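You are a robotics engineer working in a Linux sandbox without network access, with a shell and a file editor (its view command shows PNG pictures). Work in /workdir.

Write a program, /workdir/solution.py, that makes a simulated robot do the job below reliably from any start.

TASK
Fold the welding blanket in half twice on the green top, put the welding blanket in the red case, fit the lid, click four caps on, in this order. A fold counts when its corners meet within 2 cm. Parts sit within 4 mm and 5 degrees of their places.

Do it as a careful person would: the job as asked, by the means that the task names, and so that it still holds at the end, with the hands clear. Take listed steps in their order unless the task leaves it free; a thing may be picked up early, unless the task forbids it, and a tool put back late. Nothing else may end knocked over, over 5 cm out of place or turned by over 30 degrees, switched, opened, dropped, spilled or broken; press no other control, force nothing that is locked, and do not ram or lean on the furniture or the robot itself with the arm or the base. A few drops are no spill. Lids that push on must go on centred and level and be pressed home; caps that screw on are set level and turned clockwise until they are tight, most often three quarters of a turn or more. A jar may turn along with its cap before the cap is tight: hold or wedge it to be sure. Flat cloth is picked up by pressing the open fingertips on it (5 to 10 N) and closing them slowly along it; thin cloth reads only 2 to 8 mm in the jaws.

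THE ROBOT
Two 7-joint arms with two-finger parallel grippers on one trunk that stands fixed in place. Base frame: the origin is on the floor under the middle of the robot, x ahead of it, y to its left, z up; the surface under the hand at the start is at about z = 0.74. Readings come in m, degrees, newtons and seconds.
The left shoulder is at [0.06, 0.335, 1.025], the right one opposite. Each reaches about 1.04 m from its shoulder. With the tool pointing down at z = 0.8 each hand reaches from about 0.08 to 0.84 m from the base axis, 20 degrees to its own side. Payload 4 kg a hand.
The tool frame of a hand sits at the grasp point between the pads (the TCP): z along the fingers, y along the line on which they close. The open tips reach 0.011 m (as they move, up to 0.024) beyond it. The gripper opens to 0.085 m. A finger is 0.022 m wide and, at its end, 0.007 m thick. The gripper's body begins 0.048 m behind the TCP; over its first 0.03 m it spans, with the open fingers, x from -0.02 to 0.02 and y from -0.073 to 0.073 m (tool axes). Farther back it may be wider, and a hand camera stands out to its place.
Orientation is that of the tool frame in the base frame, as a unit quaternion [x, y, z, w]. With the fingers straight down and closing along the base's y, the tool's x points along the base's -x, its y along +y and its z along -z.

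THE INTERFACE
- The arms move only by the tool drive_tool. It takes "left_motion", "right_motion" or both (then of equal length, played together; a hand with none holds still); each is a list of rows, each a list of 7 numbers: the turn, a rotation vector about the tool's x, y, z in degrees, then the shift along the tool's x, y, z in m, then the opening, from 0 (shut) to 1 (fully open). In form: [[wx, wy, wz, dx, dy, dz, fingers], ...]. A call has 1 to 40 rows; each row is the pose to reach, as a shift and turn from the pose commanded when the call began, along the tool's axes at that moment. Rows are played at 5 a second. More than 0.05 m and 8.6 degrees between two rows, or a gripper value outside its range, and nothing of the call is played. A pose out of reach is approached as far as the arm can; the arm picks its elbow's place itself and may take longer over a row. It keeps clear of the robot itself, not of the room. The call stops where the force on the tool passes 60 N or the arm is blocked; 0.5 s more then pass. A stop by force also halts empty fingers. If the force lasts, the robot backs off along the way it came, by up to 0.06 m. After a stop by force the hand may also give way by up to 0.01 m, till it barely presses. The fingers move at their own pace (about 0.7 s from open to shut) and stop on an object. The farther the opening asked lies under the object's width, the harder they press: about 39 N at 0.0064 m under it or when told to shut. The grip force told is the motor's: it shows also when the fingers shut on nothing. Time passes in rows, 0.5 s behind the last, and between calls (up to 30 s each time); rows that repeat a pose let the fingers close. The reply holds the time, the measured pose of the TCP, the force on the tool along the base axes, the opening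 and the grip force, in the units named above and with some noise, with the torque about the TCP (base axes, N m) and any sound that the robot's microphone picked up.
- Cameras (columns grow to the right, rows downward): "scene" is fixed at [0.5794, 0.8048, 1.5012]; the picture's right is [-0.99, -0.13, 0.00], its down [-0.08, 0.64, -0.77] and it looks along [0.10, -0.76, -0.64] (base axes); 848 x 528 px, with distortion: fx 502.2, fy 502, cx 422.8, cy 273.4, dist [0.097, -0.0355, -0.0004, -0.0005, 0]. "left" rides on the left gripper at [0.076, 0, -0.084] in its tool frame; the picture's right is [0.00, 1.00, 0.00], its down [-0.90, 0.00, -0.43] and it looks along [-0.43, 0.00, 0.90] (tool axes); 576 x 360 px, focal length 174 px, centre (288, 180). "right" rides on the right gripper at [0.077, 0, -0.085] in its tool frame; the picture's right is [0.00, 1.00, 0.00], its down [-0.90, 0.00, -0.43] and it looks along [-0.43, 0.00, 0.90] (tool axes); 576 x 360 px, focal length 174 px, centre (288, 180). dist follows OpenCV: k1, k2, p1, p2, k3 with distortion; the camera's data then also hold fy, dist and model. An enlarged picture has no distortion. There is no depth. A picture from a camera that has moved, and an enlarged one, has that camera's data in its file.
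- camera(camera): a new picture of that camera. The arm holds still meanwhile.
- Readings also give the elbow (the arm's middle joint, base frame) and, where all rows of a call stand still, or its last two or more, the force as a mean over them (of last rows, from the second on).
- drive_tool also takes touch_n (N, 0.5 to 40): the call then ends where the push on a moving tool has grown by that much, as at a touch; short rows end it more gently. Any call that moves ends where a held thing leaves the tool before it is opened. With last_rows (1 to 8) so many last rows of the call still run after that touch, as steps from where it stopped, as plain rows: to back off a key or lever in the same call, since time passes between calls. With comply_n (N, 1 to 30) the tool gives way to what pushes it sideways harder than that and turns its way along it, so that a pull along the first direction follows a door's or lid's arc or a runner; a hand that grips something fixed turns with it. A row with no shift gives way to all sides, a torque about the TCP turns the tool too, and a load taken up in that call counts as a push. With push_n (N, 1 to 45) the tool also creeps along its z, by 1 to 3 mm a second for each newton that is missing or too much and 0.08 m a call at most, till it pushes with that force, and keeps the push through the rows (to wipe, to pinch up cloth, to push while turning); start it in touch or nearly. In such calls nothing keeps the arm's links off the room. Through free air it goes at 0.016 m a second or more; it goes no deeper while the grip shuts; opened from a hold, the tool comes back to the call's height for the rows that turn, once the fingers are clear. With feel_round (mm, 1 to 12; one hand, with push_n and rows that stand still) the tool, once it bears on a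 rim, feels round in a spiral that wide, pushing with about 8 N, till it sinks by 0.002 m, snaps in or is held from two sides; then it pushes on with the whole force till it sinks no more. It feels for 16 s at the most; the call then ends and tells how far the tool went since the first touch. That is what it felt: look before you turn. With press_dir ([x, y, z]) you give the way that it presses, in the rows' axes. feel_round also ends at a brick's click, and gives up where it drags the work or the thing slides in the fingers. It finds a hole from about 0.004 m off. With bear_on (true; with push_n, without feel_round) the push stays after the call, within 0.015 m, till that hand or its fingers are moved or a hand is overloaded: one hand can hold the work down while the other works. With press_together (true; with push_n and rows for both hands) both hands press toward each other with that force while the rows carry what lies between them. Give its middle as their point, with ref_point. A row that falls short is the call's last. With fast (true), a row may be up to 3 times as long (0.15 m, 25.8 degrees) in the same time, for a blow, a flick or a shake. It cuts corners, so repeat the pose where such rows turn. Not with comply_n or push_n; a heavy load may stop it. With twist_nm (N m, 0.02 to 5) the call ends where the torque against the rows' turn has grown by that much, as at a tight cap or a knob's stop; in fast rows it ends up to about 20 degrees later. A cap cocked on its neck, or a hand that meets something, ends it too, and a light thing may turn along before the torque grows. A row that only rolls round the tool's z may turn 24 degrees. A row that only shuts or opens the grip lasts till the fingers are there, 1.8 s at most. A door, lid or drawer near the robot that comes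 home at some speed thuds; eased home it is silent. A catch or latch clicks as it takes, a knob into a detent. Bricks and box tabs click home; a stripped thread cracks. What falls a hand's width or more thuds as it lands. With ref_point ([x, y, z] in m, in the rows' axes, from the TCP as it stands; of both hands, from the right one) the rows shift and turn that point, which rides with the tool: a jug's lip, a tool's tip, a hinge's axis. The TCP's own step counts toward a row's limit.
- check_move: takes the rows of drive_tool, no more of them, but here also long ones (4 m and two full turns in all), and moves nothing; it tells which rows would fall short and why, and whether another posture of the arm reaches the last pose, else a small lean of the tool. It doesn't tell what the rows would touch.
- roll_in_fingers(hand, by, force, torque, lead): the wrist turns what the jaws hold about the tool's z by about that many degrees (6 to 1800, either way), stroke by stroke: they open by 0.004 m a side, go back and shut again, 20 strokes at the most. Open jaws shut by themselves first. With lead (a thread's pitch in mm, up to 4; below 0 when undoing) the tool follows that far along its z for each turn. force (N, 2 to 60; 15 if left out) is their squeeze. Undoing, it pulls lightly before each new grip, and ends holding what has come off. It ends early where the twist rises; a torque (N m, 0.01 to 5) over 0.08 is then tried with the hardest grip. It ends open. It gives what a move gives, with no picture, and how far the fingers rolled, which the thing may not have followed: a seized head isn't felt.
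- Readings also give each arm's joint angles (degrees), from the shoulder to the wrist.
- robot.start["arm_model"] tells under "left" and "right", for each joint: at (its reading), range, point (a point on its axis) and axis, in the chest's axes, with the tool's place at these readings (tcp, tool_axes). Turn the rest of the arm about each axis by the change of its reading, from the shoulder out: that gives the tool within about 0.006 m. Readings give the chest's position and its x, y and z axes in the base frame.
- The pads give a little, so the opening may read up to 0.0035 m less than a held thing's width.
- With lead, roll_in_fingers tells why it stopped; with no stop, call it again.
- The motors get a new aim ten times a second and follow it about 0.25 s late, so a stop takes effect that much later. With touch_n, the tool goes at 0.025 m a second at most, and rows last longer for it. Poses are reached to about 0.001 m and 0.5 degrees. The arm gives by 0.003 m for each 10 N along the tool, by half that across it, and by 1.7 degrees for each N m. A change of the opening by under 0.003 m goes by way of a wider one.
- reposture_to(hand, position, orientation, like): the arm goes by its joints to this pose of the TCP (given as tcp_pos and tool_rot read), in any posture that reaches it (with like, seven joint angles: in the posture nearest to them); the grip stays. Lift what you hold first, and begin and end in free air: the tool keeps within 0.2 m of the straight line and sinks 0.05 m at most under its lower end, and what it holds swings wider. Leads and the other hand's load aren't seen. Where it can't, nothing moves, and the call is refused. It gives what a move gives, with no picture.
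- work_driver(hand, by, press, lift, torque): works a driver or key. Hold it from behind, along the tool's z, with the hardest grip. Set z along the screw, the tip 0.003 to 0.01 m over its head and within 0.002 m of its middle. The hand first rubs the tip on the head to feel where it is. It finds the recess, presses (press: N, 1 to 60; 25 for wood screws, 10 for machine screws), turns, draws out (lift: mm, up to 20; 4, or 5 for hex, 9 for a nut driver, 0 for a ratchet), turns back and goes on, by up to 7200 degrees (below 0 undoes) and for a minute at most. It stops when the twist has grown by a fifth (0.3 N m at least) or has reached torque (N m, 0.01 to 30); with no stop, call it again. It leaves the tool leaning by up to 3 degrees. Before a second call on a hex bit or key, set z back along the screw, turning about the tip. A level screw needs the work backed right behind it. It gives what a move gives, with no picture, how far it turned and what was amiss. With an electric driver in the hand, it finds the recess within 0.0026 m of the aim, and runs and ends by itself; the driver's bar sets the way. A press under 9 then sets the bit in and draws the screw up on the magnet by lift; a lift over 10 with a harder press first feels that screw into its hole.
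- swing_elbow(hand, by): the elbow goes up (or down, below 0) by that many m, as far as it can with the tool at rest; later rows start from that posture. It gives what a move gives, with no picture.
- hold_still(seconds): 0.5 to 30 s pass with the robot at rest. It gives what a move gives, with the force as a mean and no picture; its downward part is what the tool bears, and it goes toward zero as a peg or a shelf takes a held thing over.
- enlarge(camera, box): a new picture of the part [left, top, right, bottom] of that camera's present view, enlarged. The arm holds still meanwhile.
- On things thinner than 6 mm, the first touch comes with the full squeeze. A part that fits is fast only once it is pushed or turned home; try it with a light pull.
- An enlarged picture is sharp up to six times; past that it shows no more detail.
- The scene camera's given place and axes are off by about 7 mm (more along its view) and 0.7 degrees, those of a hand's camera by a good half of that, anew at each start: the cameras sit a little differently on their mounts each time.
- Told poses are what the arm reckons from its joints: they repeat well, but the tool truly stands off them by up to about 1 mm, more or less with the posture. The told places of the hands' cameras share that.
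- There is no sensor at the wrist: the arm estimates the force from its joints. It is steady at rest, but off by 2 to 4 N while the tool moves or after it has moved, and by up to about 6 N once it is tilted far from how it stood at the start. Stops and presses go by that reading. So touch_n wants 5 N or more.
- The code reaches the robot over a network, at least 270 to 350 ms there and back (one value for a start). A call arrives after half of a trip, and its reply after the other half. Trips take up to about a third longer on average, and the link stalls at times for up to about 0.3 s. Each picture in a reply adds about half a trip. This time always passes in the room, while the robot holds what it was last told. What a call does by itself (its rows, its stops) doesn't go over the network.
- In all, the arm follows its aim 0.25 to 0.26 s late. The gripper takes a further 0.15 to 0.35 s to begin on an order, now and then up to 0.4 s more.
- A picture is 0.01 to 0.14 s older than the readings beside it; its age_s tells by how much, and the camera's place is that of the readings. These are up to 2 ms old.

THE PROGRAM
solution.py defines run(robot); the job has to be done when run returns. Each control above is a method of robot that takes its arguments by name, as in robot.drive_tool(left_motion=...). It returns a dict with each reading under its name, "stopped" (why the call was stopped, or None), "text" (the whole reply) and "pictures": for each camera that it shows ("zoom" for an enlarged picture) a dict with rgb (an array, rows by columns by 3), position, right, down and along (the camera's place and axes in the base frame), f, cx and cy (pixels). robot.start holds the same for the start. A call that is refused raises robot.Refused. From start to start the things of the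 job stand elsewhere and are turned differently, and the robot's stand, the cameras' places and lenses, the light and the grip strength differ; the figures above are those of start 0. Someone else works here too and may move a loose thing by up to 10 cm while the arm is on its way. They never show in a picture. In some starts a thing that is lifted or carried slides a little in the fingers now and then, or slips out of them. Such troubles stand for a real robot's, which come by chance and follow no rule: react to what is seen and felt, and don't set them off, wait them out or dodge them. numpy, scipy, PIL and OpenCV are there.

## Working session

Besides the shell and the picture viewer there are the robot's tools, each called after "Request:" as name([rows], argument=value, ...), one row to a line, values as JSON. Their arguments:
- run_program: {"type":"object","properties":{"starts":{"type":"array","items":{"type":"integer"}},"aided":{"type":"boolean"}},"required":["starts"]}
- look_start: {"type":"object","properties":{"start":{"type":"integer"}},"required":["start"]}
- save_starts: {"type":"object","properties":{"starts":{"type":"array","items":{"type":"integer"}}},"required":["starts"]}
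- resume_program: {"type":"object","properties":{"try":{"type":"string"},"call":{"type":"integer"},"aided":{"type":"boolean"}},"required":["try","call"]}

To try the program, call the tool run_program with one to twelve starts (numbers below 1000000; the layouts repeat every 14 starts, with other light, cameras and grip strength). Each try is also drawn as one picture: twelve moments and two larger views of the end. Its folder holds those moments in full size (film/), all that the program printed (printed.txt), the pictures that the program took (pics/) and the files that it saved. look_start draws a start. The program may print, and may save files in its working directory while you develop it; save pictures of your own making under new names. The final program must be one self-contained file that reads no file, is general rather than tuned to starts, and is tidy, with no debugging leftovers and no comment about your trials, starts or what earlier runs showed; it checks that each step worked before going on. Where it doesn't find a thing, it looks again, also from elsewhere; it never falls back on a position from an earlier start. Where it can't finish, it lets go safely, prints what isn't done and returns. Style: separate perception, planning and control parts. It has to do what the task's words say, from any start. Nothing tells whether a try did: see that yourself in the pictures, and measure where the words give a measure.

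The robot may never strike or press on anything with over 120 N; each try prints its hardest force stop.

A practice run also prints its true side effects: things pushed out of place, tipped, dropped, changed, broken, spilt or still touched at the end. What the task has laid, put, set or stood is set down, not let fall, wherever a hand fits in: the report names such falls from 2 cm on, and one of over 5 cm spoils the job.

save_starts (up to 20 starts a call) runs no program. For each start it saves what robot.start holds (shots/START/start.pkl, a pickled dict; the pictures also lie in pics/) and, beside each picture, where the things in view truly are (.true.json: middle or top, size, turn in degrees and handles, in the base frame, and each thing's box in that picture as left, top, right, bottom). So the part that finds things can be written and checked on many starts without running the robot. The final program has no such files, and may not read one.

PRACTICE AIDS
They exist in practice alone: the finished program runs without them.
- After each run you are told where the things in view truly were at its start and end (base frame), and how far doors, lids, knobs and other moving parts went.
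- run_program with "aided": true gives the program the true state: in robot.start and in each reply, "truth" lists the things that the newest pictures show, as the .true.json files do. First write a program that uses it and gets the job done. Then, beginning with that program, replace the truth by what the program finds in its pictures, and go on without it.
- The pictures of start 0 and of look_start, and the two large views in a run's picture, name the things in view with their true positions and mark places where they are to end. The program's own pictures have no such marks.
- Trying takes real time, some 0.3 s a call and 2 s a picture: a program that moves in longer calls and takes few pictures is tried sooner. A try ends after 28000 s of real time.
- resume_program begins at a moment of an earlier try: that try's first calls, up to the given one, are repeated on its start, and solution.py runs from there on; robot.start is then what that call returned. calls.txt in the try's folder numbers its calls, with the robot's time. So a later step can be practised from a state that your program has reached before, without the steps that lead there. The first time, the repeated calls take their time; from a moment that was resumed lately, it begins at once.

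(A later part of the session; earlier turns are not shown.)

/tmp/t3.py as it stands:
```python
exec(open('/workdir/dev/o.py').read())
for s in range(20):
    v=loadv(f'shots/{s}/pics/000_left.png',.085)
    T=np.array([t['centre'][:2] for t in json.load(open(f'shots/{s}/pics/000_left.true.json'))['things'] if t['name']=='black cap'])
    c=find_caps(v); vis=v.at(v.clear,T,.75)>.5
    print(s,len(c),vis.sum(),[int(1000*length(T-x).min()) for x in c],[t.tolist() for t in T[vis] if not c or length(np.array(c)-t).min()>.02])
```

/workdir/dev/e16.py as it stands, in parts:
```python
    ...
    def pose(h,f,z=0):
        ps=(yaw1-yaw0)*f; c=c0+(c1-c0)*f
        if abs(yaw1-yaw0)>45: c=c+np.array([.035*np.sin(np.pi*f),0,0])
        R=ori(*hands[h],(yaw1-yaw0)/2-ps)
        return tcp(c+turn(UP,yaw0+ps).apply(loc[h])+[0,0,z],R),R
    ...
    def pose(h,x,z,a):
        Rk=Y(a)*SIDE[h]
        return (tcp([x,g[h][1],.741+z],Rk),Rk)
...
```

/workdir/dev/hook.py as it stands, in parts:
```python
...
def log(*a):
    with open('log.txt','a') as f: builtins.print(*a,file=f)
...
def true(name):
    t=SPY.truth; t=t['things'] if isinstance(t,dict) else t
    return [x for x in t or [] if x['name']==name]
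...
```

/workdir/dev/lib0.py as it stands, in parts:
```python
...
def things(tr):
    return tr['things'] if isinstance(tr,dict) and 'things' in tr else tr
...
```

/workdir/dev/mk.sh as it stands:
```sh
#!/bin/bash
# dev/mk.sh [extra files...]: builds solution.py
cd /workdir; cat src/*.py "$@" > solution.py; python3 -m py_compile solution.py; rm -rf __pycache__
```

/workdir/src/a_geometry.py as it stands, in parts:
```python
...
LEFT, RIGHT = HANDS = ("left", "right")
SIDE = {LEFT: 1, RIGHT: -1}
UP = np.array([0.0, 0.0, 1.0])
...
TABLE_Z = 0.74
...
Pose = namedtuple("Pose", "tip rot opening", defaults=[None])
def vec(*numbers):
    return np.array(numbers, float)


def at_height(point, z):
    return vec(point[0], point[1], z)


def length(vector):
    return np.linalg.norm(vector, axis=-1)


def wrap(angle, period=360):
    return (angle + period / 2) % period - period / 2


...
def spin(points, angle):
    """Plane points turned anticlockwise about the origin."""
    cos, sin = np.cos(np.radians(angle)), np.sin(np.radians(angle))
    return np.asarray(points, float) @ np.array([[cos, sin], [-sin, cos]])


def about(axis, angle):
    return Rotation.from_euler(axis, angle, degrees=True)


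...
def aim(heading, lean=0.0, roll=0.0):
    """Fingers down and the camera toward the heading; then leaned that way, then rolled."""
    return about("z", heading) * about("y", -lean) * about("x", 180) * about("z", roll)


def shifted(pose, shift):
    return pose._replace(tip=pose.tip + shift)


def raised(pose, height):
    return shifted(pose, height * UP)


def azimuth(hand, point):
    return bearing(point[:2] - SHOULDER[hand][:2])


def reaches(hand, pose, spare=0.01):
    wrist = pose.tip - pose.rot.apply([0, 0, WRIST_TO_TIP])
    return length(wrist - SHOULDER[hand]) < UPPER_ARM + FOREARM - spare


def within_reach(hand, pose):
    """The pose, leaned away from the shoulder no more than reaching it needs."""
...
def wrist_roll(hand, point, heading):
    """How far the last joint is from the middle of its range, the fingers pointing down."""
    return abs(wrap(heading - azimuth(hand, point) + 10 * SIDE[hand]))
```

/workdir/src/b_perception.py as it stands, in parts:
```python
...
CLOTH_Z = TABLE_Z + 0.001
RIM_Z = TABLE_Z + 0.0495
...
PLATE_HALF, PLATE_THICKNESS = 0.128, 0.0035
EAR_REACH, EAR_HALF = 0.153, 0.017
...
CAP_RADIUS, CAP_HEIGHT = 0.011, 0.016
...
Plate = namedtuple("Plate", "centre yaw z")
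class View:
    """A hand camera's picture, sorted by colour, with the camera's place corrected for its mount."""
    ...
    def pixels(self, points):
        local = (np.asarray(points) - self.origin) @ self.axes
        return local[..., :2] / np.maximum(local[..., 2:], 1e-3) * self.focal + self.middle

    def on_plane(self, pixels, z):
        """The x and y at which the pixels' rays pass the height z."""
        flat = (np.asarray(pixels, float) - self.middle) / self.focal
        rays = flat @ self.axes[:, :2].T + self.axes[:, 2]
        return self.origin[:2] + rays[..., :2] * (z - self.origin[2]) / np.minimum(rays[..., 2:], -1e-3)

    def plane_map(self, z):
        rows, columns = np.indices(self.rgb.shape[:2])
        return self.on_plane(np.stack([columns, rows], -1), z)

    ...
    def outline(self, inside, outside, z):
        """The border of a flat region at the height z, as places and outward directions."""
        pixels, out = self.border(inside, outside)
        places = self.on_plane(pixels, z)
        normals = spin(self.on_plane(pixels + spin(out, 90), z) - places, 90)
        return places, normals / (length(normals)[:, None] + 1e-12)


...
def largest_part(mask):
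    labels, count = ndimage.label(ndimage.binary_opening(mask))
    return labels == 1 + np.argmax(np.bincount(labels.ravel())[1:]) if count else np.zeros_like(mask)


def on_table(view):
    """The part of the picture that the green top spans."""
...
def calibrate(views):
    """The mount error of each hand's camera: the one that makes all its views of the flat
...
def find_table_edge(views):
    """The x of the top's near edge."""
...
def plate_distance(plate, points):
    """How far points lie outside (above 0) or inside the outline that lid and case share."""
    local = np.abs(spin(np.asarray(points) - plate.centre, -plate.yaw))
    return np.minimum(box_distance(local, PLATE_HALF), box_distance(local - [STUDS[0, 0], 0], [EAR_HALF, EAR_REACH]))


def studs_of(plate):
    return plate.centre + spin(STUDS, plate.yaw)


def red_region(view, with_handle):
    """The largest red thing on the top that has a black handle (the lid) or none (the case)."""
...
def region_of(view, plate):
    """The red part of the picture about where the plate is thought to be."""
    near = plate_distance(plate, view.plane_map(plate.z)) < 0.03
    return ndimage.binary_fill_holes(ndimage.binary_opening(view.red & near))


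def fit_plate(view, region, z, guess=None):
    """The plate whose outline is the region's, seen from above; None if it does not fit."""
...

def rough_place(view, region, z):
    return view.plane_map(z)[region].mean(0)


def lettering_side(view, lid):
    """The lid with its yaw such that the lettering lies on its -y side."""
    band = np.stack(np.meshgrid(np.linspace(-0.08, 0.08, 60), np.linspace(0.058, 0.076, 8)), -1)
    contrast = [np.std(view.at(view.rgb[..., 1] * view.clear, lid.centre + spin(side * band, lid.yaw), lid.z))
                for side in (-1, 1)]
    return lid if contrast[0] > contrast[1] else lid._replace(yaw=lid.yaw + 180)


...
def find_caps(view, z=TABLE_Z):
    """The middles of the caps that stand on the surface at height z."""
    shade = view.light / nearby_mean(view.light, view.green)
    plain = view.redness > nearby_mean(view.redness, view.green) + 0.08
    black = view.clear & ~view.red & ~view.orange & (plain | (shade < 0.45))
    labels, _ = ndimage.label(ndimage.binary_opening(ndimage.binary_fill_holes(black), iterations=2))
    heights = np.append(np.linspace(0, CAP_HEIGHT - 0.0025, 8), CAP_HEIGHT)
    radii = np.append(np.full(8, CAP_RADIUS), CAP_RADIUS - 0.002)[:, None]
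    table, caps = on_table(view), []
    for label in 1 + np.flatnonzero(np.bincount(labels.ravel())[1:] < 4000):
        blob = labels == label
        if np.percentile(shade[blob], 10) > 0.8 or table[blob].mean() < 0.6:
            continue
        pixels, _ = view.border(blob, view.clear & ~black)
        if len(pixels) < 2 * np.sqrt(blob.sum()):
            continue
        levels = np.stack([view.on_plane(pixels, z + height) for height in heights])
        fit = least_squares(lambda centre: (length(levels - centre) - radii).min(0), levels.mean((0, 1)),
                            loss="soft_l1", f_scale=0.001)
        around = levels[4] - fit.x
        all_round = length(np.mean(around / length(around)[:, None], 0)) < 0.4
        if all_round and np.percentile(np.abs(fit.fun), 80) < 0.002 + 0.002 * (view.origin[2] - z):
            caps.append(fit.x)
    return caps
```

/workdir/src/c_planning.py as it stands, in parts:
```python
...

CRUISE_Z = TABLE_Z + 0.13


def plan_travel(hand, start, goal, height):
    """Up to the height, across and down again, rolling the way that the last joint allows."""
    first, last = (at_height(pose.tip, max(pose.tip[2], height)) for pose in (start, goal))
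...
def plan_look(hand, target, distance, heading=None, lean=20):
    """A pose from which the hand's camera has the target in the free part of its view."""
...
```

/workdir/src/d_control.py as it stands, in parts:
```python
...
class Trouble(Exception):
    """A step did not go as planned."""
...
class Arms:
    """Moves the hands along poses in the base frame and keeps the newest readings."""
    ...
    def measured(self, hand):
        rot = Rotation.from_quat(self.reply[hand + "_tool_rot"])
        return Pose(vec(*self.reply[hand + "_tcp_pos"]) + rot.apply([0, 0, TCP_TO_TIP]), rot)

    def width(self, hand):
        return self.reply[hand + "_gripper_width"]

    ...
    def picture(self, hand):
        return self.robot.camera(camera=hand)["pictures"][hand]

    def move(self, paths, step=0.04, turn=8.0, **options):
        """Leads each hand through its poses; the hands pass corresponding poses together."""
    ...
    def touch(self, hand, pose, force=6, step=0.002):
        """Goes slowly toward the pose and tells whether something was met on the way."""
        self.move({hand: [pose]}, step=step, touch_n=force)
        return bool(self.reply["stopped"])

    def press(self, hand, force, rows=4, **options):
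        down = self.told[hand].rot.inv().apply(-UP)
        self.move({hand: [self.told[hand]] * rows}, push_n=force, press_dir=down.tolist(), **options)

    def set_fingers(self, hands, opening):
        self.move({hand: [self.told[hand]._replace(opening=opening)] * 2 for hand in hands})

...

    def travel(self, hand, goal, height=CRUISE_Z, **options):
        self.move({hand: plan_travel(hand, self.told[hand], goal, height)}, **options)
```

```bash
cd /workdir; python3 - <<'E'
s=open('src/b_perception.py').read()
s=s.replace('''    black = view.clear & ~view.red & ~view.orange & (plain | (shade < 0.45))
''','''    table = on_table(view)
    black = view.clear & ~view.red & ~view.orange & (plain | (shade < 0.45)) & (table | (shade < 0.8))
''').replace("    table, caps = on_table(view), []\n","    caps = []\n").replace("None], 0)) < 0.4","None], 0)) < 0.5")
s+='''def find_lid(view):
    """The lid where it lies, on the top or on the case; None if the view does not show it well."""
    region = red_region(view, with_handle=True)
    if region is None:
        return None
    lid = fit_plate(view, region, TABLE_Z + PLATE_THICKNESS) or fit_plate(view, region, RIM_Z + PLATE_THICKNESS)
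    return lid and lettering_side(view, lid)


def merged(places):
    """The places, each once."""
    kept = []
    for place in places:
        if all(length(place - other) > 1.5 * CAP_RADIUS for other in kept):
            kept.append(place)
    return kept


'''
open('src/b_perception.py','w').write(s)

s=open('src/d_control.py').read()
s=s.replace('''    def travel(self, hand, goal, height=CRUISE_Z, **options):
        self.move({hand: plan_travel(hand, self.told[hand], goal, height)}, **options)
''','''    def travel(self, goals, height=CRUISE_Z, **options):
        """Takes downward hands to their goals, crossing no lower than the height."""
        paths = {hand: plan_travel(hand, self.told[hand], goal, height) for hand, goal in goals.items()}
        count = max(len(path) for path in paths.values())
        self.move({hand: path + path[-1:] * (count - len(path)) for hand, path in paths.items()}, **options)
''')
open('src/d_control.py','w').write(s)

s=open('src/c_planning.py').read()
s=s.replace('''CRUISE_Z = TABLE_Z + 0.13
''','''CRUISE_Z = TABLE_Z + 0.13
REST = {hand: Pose(vec(0.45, 0.55 * SIDE[hand], TABLE_Z + 0.24), aim(0, 15), 0.0) for hand in HANDS}
HOVER = 0.06
LID_OPENING, CAP_OPENING = 0.6, 0.42
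''')
s+='''def plan_survey(hand, blanket):
    """Views of the blanket's half on the hand's side, at two heights and three rolls of the wrist."""
    side = SIDE[hand]
    half, corner = (at_height(blanket + offset, TABLE_Z) for offset in ([-0.04, 0.16 * side], [-0.15, 0.18 * side]))
    views = [(half, 0.34, -120 * side, 15), (corner, 0.19, -100 * side, 5), (half, 0.38, 0, 20),
             (corner, 0.19, 80 * side, 5), (half, 0.34, 75 * side, 15)]
    return [plan_look(hand, *view)._replace(opening=0.0) for view in views]


def backed(pose, distance):
    """The pose drawn back along the fingers."""
    return shifted(pose, pose.rot.apply([0, 0, -distance]))


def plate_rim(plate):
    """Points round the plate's outline."""
    steps = np.linspace(-1, 1, 9)
    quarter = [*((PLATE_HALF, PLATE_HALF * step) for step in steps), *((PLATE_HALF * step, PLATE_HALF) for step in steps),
               *((0.078 * step, EAR_REACH) for step in steps)]
    return plate.centre + spin(np.vstack([quarter, np.negative(quarter)]), plate.yaw)


def plan_lid_carry(hand, lid, goal, level):
    """The hand's poses at the handle where the lid lies and at the goal, or None. Unless it has to
    be level from the start, the hand may lean across the handle to reach it."""
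    plans = []
    for lean in (0, 12, -12, 24, -24):
        for end in (0, 180):
            take, put = (Pose(at_height(plate.centre, plate.z + 0.009 + abs(lean) / 8000), aim(plate.yaw + end, lean))
                         for plate in (lid, goal))
            roll = max(wrist_roll(hand, plate.centre, plate.yaw + end) for plate in (lid, goal))
            if roll > 145 or not reaches(hand, raised(put, 0.04)):
                continue
            if reaches(hand, raised(take, 0.04)):
                plans.append((abs(lean) + roll / 20, take, put))
            elif not level:
                leaned = take._replace(rot=within_reach(hand, raised(take, 0.04)).rot)
                plans.append((abs(lean) + roll / 20 + 6 * np.degrees((leaned.rot * take.rot.inv()).magnitude()), leaned, put))
    return min(plans, key=lambda plan: plan[0])[1:] if plans else None


def plan_lid_handover(hand, lid, seat, caps, edge):
    """A free place to which this hand can bring the lid, and from which the right hand can fit it."""
    places = [Plate(vec(edge + x, y), seat.yaw + turn, TABLE_Z + PLATE_THICKNESS)
              for turn in (0, 30, -30, 60, -60, 90, -90) for y in sorted(np.arange(-0.12, 0.13, 0.02), key=abs)
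              for x in (0.155, 0.19)]
    for place in places:
        free = plate_distance(place, np.vstack([plate_rim(seat), *caps])).min() > 0.03
        if free and plan_lid_carry(RIGHT, place, seat, True) and plan_lid_carry(hand, lid, place, False):
            return place
    return None


def corrected(pose, held, goal):
    """The hand's pose that brings a held plate to the goal."""
    turn = about("z", wrap(goal.yaw - held.yaw, 180))
    return Pose(at_height(goal.centre, goal.z) + turn.apply(pose.tip - at_height(held.centre, held.z)), turn * pose.rot)


def cap_pose(place, z, heading, lean):
    """The hand round a cap that stands at height z, its lowest edge just clear of that surface."""
    rot = aim(heading, lean)
    rise = 0.003 + 0.011 * np.sin(np.radians(lean))
    return backed(Pose(at_height(place, z + 0.011), rot), (rise - 0.011) / np.cos(np.radians(lean)))


def clearance(points, caps, plates):
    gaps = [length(points - cap).min() - CAP_RADIUS for cap in caps]
    return min([1.0, *gaps, *(plate_distance(plate, points).min() for plate in plates)])


def plan_cap_grip(hand, cap, z, lean, caps, plates):
    """The heading at which the hand reaches the cap with the most room for its fingers, or None."""
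    others = [other for other in caps if length(other - cap) > 1.5 * CAP_RADIUS]
    fingers = np.array([(x, y) for x in (-0.015, 0, 0.011) for y in (-0.029, -0.018, 0.018, 0.029)])
    plans = []
    for swing in range(-90, 91, 10):
        heading = azimuth(hand, cap) + swing
        room = clearance(cap + spin(fingers, heading), others, plates)
        if room > 0.002 and reaches(hand, raised(cap_pose(cap, z, heading, lean), 0.04)):
            plans.append((min(room, 0.015) - abs(swing) * 1e-5, heading))
    return max(plans)[1] if plans else None


def lean_for(hand, places, z):
    """The least lean with which the hand can set a cap at all the places."""
    for lean in range(0, 40, 2):
        if all(reaches(hand, raised(cap_pose(place, z, azimuth(hand, place), lean), 0.04), 0.016) for place in places):
            break
    return lean


def free_spot(wanted, allowed, caps, plates, edge):
    """The place nearest to the wanted one where a cap can stand with room for fingers round it."""
    spots = [vec(edge + x, wanted[1] + y) for x in np.arange(0.04, 0.2, 0.02) for y in np.arange(-0.2, 0.25, 0.02)]
    spots = sorted(filter(allowed, spots), key=lambda spot: length(spot - wanted))
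    return next((spot for room in (0.05, 0.03) for spot in spots if clearance(spot[None], caps, plates) > room), None)


'''
open('src/c_planning.py','w').write(s)
E
cat > src/e_job.py <<'E'
# ======================================================================================
# The job
# ======================================================================================

def need(thing, complaint):
    if thing is None or thing is False or thing is np.False_:
        raise Trouble(complaint)
    return thing


class Bench:
    """The arms, their cameras, and where the things were last seen."""

    def __init__(self, robot):
        self.arms = Arms(robot)
        self.mounts = {hand: np.zeros(6) for hand in HANDS}
        self.edge = self.case = self.lid = self.blanket = None
        self.caps = []

    def view(self, hand):
        return View(self.arms.picture(hand), self.arms.measured(hand), self.arms.width(hand), self.mounts[hand])

    def rest(self, hand):
        if length(self.arms.told[hand].tip - REST[hand].tip) > 0.02:
            self.arms.travel({hand: REST[hand]})

    def make_way_for(self, hand):
        self.rest(LEFT if hand == RIGHT else RIGHT)

    def look(self, hand, place, distance, z=TABLE_Z, **stance):
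        self.make_way_for(hand)
        self.arms.travel({hand: plan_look(hand, at_height(place, z), distance, **stance)._replace(opening=0.0)})
        return self.view(hand)

    def search(self, first):
        """Views of the whole top, one after the other, beginning at the given place."""
        places = [vec(self.edge + x, y) for x in (0.1, 0.3) for y in (0.45, 0.15, -0.15, -0.45)]
        for place in [first, *sorted(places, key=lambda place: length(place - first))]:
            yield self.look(LEFT if place[1] > 0.1 else RIGHT, place, 0.36)

    def survey(self):
        """Calibrates the hand cameras on the blanket and finds all the things."""
        self.blanket = need(self._spot_blanket(), "the blanket was not found")
        views = {hand: [] for hand in HANDS}
        for poses in zip(*(plan_survey(hand, self.blanket) for hand in HANDS)):
            self.arms.travel(dict(zip(HANDS, poses)), height=0)
            for hand in HANDS:
                views[hand].append(self.view(hand))
        mounts, misfit = calibrate(views)
        need(misfit < 0.003, "the views of the blanket do not agree")
        self.mounts = mounts
        self.edge = need(find_table_edge(views[LEFT] + views[RIGHT]), "the edge of the top was not found")
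        self.find_case(self.blanket + [-0.03, -0.38])
        self.find_lid(self.blanket + [-0.03, 0.4])
        self.find_caps(4, vec(self.edge + 0.1, self.lid.centre[1] - 0.05))

    def _spot_blanket(self):
        for y in (0.1, 0.3):
            self.arms.travel({hand: plan_survey(hand, vec(0.75, SIDE[hand] * (y - 0.1)))[0] for hand in HANDS})
            views = [self.view(hand) for hand in HANDS]
            seen = np.vstack([view.plane_map(CLOTH_Z)[largest_part(view.orange & on_table(view))] for view in views])
            if len(seen) > 10000:
                return np.percentile(seen, [1, 99], axis=0).mean(0)
        return None

    def find_case(self, place):
        searching = self.search(place)
        for _ in range(8):
            view = self.look(RIGHT, place, 0.29, RIM_Z)
            region = red_region(view, with_handle=False)
            case = region is not None and fit_plate(view, region, RIM_Z)
            if case and plate_distance(case, view.origin[:2]) < 0 and abs(case.z - RIM_Z) < 0.006:
                self.case = fit_to_height(view, case, RIM_Z)._replace(yaw=wrap(case.yaw + 90, 180) - 90)
                return self.case
            while region is None:
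                view = need(next(searching, None), "the case was not found")
                region = red_region(view, with_handle=False)
            place = rough_place(view, region, TABLE_Z + 0.02)
        raise Trouble("the case could not be measured")

    def find_lid(self, place):
        self.lid = need(next(filter(None, map(find_lid, self.search(place))), None), "the lid was not found")
        return self.lid

    def find_caps(self, count, place):
        """Looks about till so many loose caps are known, or the whole top has been seen."""
        self.caps = []
        for view in self.search(place):
            self.caps = merged(self.caps + self.loose_caps(view))
            if len(self.caps) >= count:
                break
        return self.caps

    def loose_caps(self, view):
        return [cap for cap in find_caps(view) if plate_distance(self.case, cap) > 0.008]


class LidWork:
    """Brings the lid within the right hand's reach and sets it over the studs."""

    def __init__(self, bench):
        self.bench, self.arms = bench, bench.arms

    def fit(self):
        bench = self.bench
        lid = bench.find_lid(bench.lid.centre)
        if self._seated(lid):
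            return
        if lid.z > TABLE_Z + 0.02 or not plan_lid_carry(RIGHT, lid, self._seat(), True):
            hand = LEFT if lid.centre[1] > 0 else RIGHT
            place = plan_lid_handover(hand, lid, self._seat(), bench.caps, bench.edge)
            self._carry(hand, need(place, "there is no free place to hand the lid over"), False)
        bench.find_case(bench.case.centre)
        self._carry(RIGHT, self._seat(), True)
        need(self._seated(bench.find_lid(bench.case.centre)), "the lid does not sit on the case")

    def _seat(self):
        return self.bench.case._replace(z=RIM_Z + PLATE_THICKNESS)

    def _seated(self, lid):
        seat = self._seat()
        return (length(lid.centre - seat.centre) < 0.008 and abs(wrap(lid.yaw - seat.yaw, 180)) < 3
                and abs(lid.z - seat.z) < 0.005)

    def _carry(self, hand, goal, onto_studs):
        arms = self.arms
        put = self._take(hand, goal, onto_studs)
        arms.travel({hand: raised(put, 0.035)}, height=max(put.tip[2], arms.told[hand].tip[2]) + 0.035, step=0.025)
        view, above = self.bench.view(hand), goal._replace(z=goal.z + 0.035)
        held = fit_plate(view, region_of(view, above), above.z, above)
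        log('held',held,'goal',goal,true('case lid'),true('red case'))
        if onto_studs:
            put = corrected(arms.told[hand], need(held, "the lid hangs askew in the fingers"), goal)
        arms.move({hand: [raised(put, 0.024 if onto_studs else 0.015)]}, step=0.01)
        arms.touch(hand, raised(put, -0.008))
        if onto_studs and arms.told[hand].tip[2] > put.tip[2] + 0.004:
            arms.press(hand, 10, feel_round=5)
        self.bench.lid = goal
        arms.set_fingers([hand], LID_OPENING)
        arms.shift(hand, 0.04 * UP, step=0.02)

    def _take(self, hand, goal, level):
        """Grips the handle after a close look, and gives the hand's pose for the lid at the goal."""
        arms, bench = self.arms, self.bench
        for _ in range(4):
            lid = bench.lid
            take, _ = need(plan_lid_carry(hand, lid, goal, level), "the lid is out of reach")
            bench.make_way_for(hand)
            arms.travel({hand: within_reach(hand, raised(take, HOVER))._replace(opening=LID_OPENING)})
            view = bench.view(hand)
            seen = fit_plate(view, region_of(view, lid), lid.z, lid)
            log('lid',lid,seen,true('case lid'))
            if seen and length(seen.centre - lid.centre) < 0.015:
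                bench.lid = seen
                break
            bench.find_lid(lid.centre)
        else:
            raise Trouble("the lid could not be measured")
        take, put = need(plan_lid_carry(hand, bench.lid, goal, level), "the lid is out of reach")
        arms.travel({hand: raised(take, 0.035)}, height=0)
        need(not arms.touch(hand, take, 12, 0.005), "the fingers met something above the handle")
        arms.set_fingers([hand], 0.0)
        need(0.01 < arms.width(hand) < 0.024, "the handle is not in the fingers")
        return put


class CapWork:
    """Fetches the caps one by one and clicks them onto the studs."""

    def __init__(self, bench):
        self.bench, self.arms = bench, bench.arms

    def fit(self):
        bench = self.bench
        studs = sorted(studs_of(bench.case), key=lambda stud: -stud[0])
        lean = lean_for(RIGHT, studs, bench.lid.z)
        for stud in studs:
            self._fetch(lean)
            self._click(stud, lean)

    def _fetch(self, lean):
        bench = self.bench
        plates = [bench.case, bench.lid]
        for _ in range(4):
            if not bench.caps:
                need(bool(bench.find_caps(1, vec(bench.edge + 0.1, 0))), "no loose cap was found")
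            caps = sorted(bench.caps, key=lambda cap: cap[1])
            handy = [cap for cap in caps if plan_cap_grip(RIGHT, cap, TABLE_Z, lean, caps, plates) is not None]
            if handy and self._take(RIGHT, handy[0], lean):
                return
            if not handy:
                for cap in caps:
                    self.shift(cap, vec(bench.edge + 0.1, 0.05), lambda spot: abs(spot[1] - 0.03) < 0.12)
        raise Trouble("no cap could be picked up")

    def shift(self, cap, wanted, allowed):
        """Moves a cap to a free place near the wanted one."""
        arms, bench = self.arms, self.bench
        spot = need(free_spot(wanted, allowed, bench.caps, [bench.case, bench.lid], bench.edge), "no place for a cap")
        hand = LEFT if cap[1] + spot[1] > 0 else RIGHT
        lean = lean_for(hand, [cap, spot], TABLE_Z)
        if not self._take(hand, cap, lean):
            return
        heading = plan_cap_grip(hand, spot, TABLE_Z, lean, bench.caps, [bench.case, bench.lid])
        put = cap_pose(spot, TABLE_Z, need(heading, "no room to set the cap down"), lean)
        arms.travel({hand: raised(put, 0.01)}, height=TABLE_Z + 0.06, step=0.025)
        arms.touch(hand, raised(put, -0.001))
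        self._release(hand)
        bench.caps.append(spot)

    def _take(self, hand, cap, lean):
        """Grips the cap after a close look. False if it is no longer within reach there."""
        arms, bench = self.arms, self.bench
        plates = [bench.case, bench.lid]
        bench.make_way_for(hand)
        for _ in range(3):
            heading = plan_cap_grip(hand, cap, TABLE_Z, lean, bench.caps, plates)
            if heading is None:
                return False
            arms.travel({hand: backed(cap_pose(cap, TABLE_Z, heading, lean), HOVER + 0.01)._replace(opening=CAP_OPENING)})
            seen = sorted(bench.loose_caps(bench.view(hand)), key=lambda place: length(place - cap))
            log('cap',cap,seen,[t['centre'] for t in true('black cap')])
            bench.caps = merged(seen + [other for other in bench.caps if length(other - cap) > CAP_RADIUS])
            if not seen:
                return False
            moved, cap = length(seen[0] - cap), seen[0]
            if moved < 0.008:
                break
        take = cap_pose(cap, TABLE_Z, heading, lean)
        arms.move({hand: [raised(take, 0.022)]}, step=0.02)
        need(not arms.touch(hand, take, 10, 0.005), "the fingers met something beside the cap")
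        arms.set_fingers([hand], 0.0)
        bench.caps = [other for other in bench.caps if length(other - cap) > CAP_RADIUS]
        need(0.017 < arms.width(hand) < 0.025, "the cap is not in the fingers")
        return True

    def _release(self, hand):
        self.arms.set_fingers([hand], CAP_OPENING)
        self.arms.shift(hand, 0.025 * UP, step=0.02)

    def _click(self, stud, lean):
        arms, bench = self.arms, self.bench
        home = cap_pose(stud, RIM_Z + PLATE_THICKNESS, azimuth(RIGHT, stud), lean)
        arms.travel({RIGHT: backed(home, HOVER + 0.01)}, height=RIM_Z + 0.065, step=0.025)
        view = bench.view(RIGHT); arms.robot.enlarge(camera=RIGHT,box=[224,130,352,210])
        log('stud',stud,true('black cap'),true('red case'))
        arms.move({RIGHT: [raised(home, 0.02)]}, step=0.015)
        arms.touch(RIGHT, raised(home, -0.002))
        log('above home',arms.told[RIGHT].tip-home.tip)
        if arms.told[RIGHT].tip[2]>home.tip[2]+.009: arms.press(RIGHT, 25, feel_round=4)
        else: arms.press(RIGHT, 25, rows=8)
        log('above home',arms.told[RIGHT].tip-home.tip)
        self._release(RIGHT)
        arms.move({RIGHT: [backed(home, HOVER + 0.01)]})
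        view = bench.view(RIGHT); log('after',true('black cap'),true('red case'))


E
python3 - <<'E'
s=open('/workdir/src/b_perception.py').read()
s=s.replace('''def rough_place(''','''def fit_to_height(view, plate, z):
    """The plate moved along the line of sight to a height that is known."""
    return Plate(view.on_plane(view.pixels(at_height(plate.centre, plate.z)), z), plate.yaw, z)


def rough_place(''')
open('/workdir/src/b_perception.py','w').write(s)
E
cat > dev/e18.py <<'E'
def run(robot):
    b=Bench(robot); b.survey(); log(b.mounts,b.edge,b.case,b.lid,b.caps); _pickle.dump(b.mounts,open('mounts.pkl','wb'))
    LidWork(b).fit(); log(b.lid,true('case lid'))
    CapWork(b).fit()
    for h in HANDS: b.rest(h)
E
dev/mk.sh dev/e18.py dev/hook.py; python3 /tmp/t3.py | grep -v '\[\]$'
```

```text
0 3 4 [6, 3, 4] [[0.568, 0.399]]
4 1 2 [3] [[0.583, 0.382]]
13 2 3 [3, 4] [[0.623, 0.122]]
14 3 4 [7, 6, 7] [[0.568, 0.399]]
15 3 4 [3, 1, 4] [[0.583, 0.421]]
```

```bash
cd /workdir && ls && wc -l src/*.py dev/*.py && cat src/a_geometry.py src/c_planning.py
```

```text
dev
pics
runs
shots
solution.py
src
start0
   132 src/a_geometry.py
   284 src/b_perception.py
   133 src/c_planning.py
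   119 src/d_control.py
   257 src/e_job.py
    37 dev/e1.py
    52 dev/e10.py
    28 dev/e11.py
    19 dev/e12.py
    81 dev/e13.py
    82 dev/e14.py
    75 dev/e15.py
    88 dev/e16.py
    40 dev/e17.py
     5 dev/e18.py
    52 dev/e2.py
    31 dev/e3.py
    19 dev/e4.py
    24 dev/e5.py
    72 dev/e6.py
    52 dev/e7.py
    86 dev/e8.py
    22 dev/e9.py
    37 dev/hook.py
    48 dev/kin.py
   137 dev/lib0.py
   114 dev/lib1.py
    10 dev/mont.py
    21 dev/o.py
    16 dev/off.py
  2173 total
"""Fold the welding blanket twice, lay it in the red case, fit the lid and click four caps on.

The file has five parts: geometry, perception, planning, control, and the job that joins them.
Lengths are in metres, angles in degrees, places in the robot's base frame.
"""
from collections import namedtuple

import cv2
import numpy as np
from scipy import ndimage
from scipy.optimize import least_squares
from scipy.spatial import cKDTree
from scipy.spatial.transform import Rotation

# ======================================================================================
# Geometry
# ======================================================================================

LEFT, RIGHT = HANDS = ("left", "right")
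SIDE = {LEFT: 1, RIGHT: -1}
UP = np.array([0.0, 0.0, 1.0])
SHOULDER = {hand: np.array([0.06, 0.335 * SIDE[hand], 1.025]) for hand in HANDS}
UPPER_ARM, FOREARM, WRIST_TO_TIP = 0.4208, 0.3143, 0.3325
TCP_TO_TIP = 0.023
FULL_OPENING = 0.085
TABLE_Z = 0.74

# A hand's pose: where its shut fingertips are, its orientation and its opening (None keeps it).
Pose = namedtuple("Pose", "tip rot opening", defaults=[None])


def vec(*numbers):
    return np.array(numbers, float)


def at_height(point, z):
    return vec(point[0], point[1], z)


def length(vector):
    return np.linalg.norm(vector, axis=-1)


def wrap(angle, period=360):
    return (angle + period / 2) % period - period / 2


def bearing(vector):
    return np.degrees(np.arctan2(vector[1], vector[0]))


def spin(points, angle):
    """Plane points turned anticlockwise about the origin."""
    cos, sin = np.cos(np.radians(angle)), np.sin(np.radians(angle))
    return np.asarray(points, float) @ np.array([[cos, sin], [-sin, cos]])


def about(axis, angle):
    return Rotation.from_euler(axis, angle, degrees=True)


def tilt(heading, lean):
    """The turn that leans downward fingers toward a heading."""
    return about("z", heading) * about("y", -lean) * about("z", -heading)


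def aim(heading, lean=0.0, roll=0.0):
    """Fingers down and the camera toward the heading; then leaned that way, then rolled."""
    return about("z", heading) * about("y", -lean) * about("x", 180) * about("z", roll)


def shifted(pose, shift):
    return pose._replace(tip=pose.tip + shift)


def raised(pose, height):
    return shifted(pose, height * UP)


def azimuth(hand, point):
    return bearing(point[:2] - SHOULDER[hand][:2])


def reaches(hand, pose, spare=0.01):
    wrist = pose.tip - pose.rot.apply([0, 0, WRIST_TO_TIP])
    return length(wrist - SHOULDER[hand]) < UPPER_ARM + FOREARM - spare


def within_reach(hand, pose):
    """The pose, leaned away from the shoulder no more than reaching it needs."""
    for lean in range(60):
        leaned = pose._replace(rot=tilt(azimuth(hand, pose.tip), lean) * pose.rot)
        if reaches(hand, leaned):
            break
    return leaned


def joint_angles(hand, pose, wrist_bend):
    """An elbow-up posture for the pose, with the wrist bent down (1) or up (-1)."""
    mirror = np.diag([1.0, SIDE[hand], 1.0])
    axes = mirror @ pose.rot.as_matrix() @ mirror
    span = mirror @ pose.tip - WRIST_TO_TIP * axes[:, 2] - SHOULDER[LEFT]
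    reach = min(length(span), UPPER_ARM + FOREARM - 0.001)
    ahead = span / length(span)
    above = (UP - ahead * ahead[2]) / length(UP - ahead * ahead[2])
    aside = Rotation.from_rotvec(-15 * ahead, degrees=True).apply(above)
    cos = (UPPER_ARM ** 2 + reach ** 2 - FOREARM ** 2) / (2 * UPPER_ARM * reach)
    upper = cos * ahead + np.sqrt(1 - cos ** 2) * aside
    fore = (reach * ahead - UPPER_ARM * upper) / FOREARM
    hinge = np.cross(upper, fore) / length(np.cross(upper, fore))
    upper_axes, fore_axes = (np.stack([np.cross(hinge, z), hinge, z], 1) for z in (upper, fore))
    j1, j2, j3 = Rotation.from_matrix(upper_axes).as_euler("ZYZ", degrees=True)
    j5, j6, j7 = Rotation.from_matrix(fore_axes.T @ axes).as_euler("ZYZ", degrees=True)
    wrist = (j5, j6, j7 + 180) if wrist_bend > 0 else (j5 + 180, -j6, j7)
    return [float(wrap(angle)) for angle in (-j1, j2, j3, np.degrees(np.arccos(upper @ fore)), *wrist)]


def lean_and_heading(hand, pose):
    """An orientation as a lean (rotation vector) and a heading that the last joint can roll to."""
    fingers = pose.rot.apply([0, 0, 1])
    axis = np.cross(-UP, fingers)
    lean = axis * np.arctan2(length(axis), -fingers[2]) / max(length(axis), 1e-9)
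    heading = bearing((Rotation.from_rotvec(-lean) * pose.rot).apply([1, 0, 0]))
    neutral = azimuth(hand, pose.tip) - 10 * SIDE[hand]
    return lean, neutral + wrap(heading - neutral)


def wrist_roll(hand, point, heading):
    """How far the last joint is from the middle of its range, the fingers pointing down."""
    return abs(wrap(heading - azimuth(hand, point) + 10 * SIDE[hand]))


# ======================================================================================
# Planning
# ======================================================================================

CRUISE_Z = TABLE_Z + 0.13
REST = {hand: Pose(vec(0.45, 0.55 * SIDE[hand], TABLE_Z + 0.24), aim(0, 15), 0.0) for hand in HANDS}
HOVER = 0.06
LID_OPENING, CAP_OPENING = 0.6, 0.42


def plan_travel(hand, start, goal, height):
    """Up to the height, across and down again, rolling the way that the last joint allows."""
    first, last = (at_height(pose.tip, max(pose.tip[2], height)) for pose in (start, goal))
    (lean0, heading0), (lean1, heading1) = lean_and_heading(hand, start), lean_and_heading(hand, goal)
    swing = np.hypot(heading1 - heading0, np.degrees(length(lean1 - lean0)))
    path = []
    for part in np.linspace(0, 1, 2 + int(max(length(last - first) / 0.038, swing / 7.5))):
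        rot = Rotation.from_rotvec(lean0 + part * (lean1 - lean0)) * aim(heading0 + part * (heading1 - heading0))
        path.append(within_reach(hand, Pose(first + part * (last - first), rot, goal.opening if part else None)))
    return path + [goal]


def plan_look(hand, target, distance, heading=None, lean=20):
    """A pose from which the hand's camera has the target in the free part of its view."""
    outward = azimuth(hand, target)
    for extra in range(0, 50, 2):
        rot = tilt(outward, lean + extra) * aim(outward if heading is None else heading)
        camera = target - distance * rot.apply([-0.25, 0, 0.97])
        pose = Pose(camera + rot.apply([-0.076, 0, 0.107]), rot)
        if reaches(hand, pose):
            break
    return pose


def plan_survey(hand, blanket):
    """Views of the blanket's half on the hand's side, at two heights and three rolls of the wrist."""
    side = SIDE[hand]
    half, corner = (at_height(blanket + offset, TABLE_Z) for offset in ([-0.04, 0.16 * side], [-0.15, 0.18 * side]))
    views = [(half, 0.34, -120 * side, 15), (corner, 0.19, -100 * side, 5), (half, 0.38, 0, 20),
             (corner, 0.19, 80 * side, 5), (half, 0.34, 75 * side, 15)]
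    return [plan_look(hand, *view)._replace(opening=0.0) for view in views]


def backed(pose, distance):
    """The pose drawn back along the fingers."""
    return shifted(pose, pose.rot.apply([0, 0, -distance]))


def plate_rim(plate):
    """Points round the plate's outline."""
    steps = np.linspace(-1, 1, 9)
    quarter = [*((PLATE_HALF, PLATE_HALF * step) for step in steps), *((PLATE_HALF * step, PLATE_HALF) for step in steps),
               *((0.078 * step, EAR_REACH) for step in steps)]
    return plate.centre + spin(np.vstack([quarter, np.negative(quarter)]), plate.yaw)


def plan_lid_carry(hand, lid, goal, level):
    """The hand's poses at the handle where the lid lies and at the goal, or None. Unless it has to
    be level from the start, the hand may lean across the handle to reach it."""
    plans = []
    for lean in (0, 12, -12, 24, -24):
        for end in (0, 180):
            take, put = (Pose(at_height(plate.centre, plate.z + 0.009 + abs(lean) / 8000), aim(plate.yaw + end, lean))
                         for plate in (lid, goal))
            roll = max(wrist_roll(hand, plate.centre, plate.yaw + end) for plate in (lid, goal))
            if roll > 145 or not reaches(hand, raised(put, 0.04)):
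                continue
            if reaches(hand, raised(take, 0.04)):
                plans.append((abs(lean) + roll / 20, take, put))
            elif not level:
                leaned = take._replace(rot=within_reach(hand, raised(take, 0.04)).rot)
                plans.append((abs(lean) + roll / 20 + 6 * np.degrees((leaned.rot * take.rot.inv()).magnitude()), leaned, put))
    return min(plans, key=lambda plan: plan[0])[1:] if plans else None


def plan_lid_handover(hand, lid, seat, caps, edge):
    """A free place to which this hand can bring the lid, and from which the right hand can fit it."""
    places = [Plate(vec(edge + x, y), seat.yaw + turn, TABLE_Z + PLATE_THICKNESS)
              for turn in (0, 30, -30, 60, -60, 90, -90) for y in sorted(np.arange(-0.12, 0.13, 0.02), key=abs)
              for x in (0.155, 0.19)]
    for place in places:
        free = plate_distance(place, np.vstack([plate_rim(seat), *caps])).min() > 0.03
        if free and plan_lid_carry(RIGHT, place, seat, True) and plan_lid_carry(hand, lid, place, False):
            return place
    return None


def corrected(pose, held, goal):
    """The hand's pose that brings a held plate to the goal."""
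    turn = about("z", wrap(goal.yaw - held.yaw, 180))
    return Pose(at_height(goal.centre, goal.z) + turn.apply(pose.tip - at_height(held.centre, held.z)), turn * pose.rot)


def cap_pose(place, z, heading, lean):
    """The hand round a cap that stands at height z, its lowest edge just clear of that surface."""
    rot = aim(heading, lean)
    rise = 0.003 + 0.011 * np.sin(np.radians(lean))
    return backed(Pose(at_height(place, z + 0.011), rot), (rise - 0.011) / np.cos(np.radians(lean)))


def clearance(points, caps, plates):
    gaps = [length(points - cap).min() - CAP_RADIUS for cap in caps]
    return min([1.0, *gaps, *(plate_distance(plate, points).min() for plate in plates)])


def plan_cap_grip(hand, cap, z, lean, caps, plates):
    """The heading at which the hand reaches the cap with the most room for its fingers, or None."""
    others = [other for other in caps if length(other - cap) > 1.5 * CAP_RADIUS]
    fingers = np.array([(x, y) for x in (-0.015, 0, 0.011) for y in (-0.029, -0.018, 0.018, 0.029)])
    plans = []
    for swing in range(-90, 91, 10):
        heading = azimuth(hand, cap) + swing
        room = clearance(cap + spin(fingers, heading), others, plates)
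        if room > 0.002 and reaches(hand, raised(cap_pose(cap, z, heading, lean), 0.04)):
            plans.append((min(room, 0.015) - abs(swing) * 1e-5, heading))
    return max(plans)[1] if plans else None


def lean_for(hand, places, z):
    """The least lean with which the hand can set a cap at all the places."""
    for lean in range(0, 40, 2):
        if all(reaches(hand, raised(cap_pose(place, z, azimuth(hand, place), lean), 0.04), 0.016) for place in places):
            break
    return lean


def free_spot(wanted, allowed, caps, plates, edge):
    """The place nearest to the wanted one where a cap can stand with room for fingers round it."""
    spots = [vec(edge + x, wanted[1] + y) for x in np.arange(0.04, 0.2, 0.02) for y in np.arange(-0.2, 0.25, 0.02)]
    spots = sorted(filter(allowed, spots), key=lambda spot: length(spot - wanted))
    return next((spot for room in (0.05, 0.03) for spot in spots if clearance(spot[None], caps, plates) > room), None)
```

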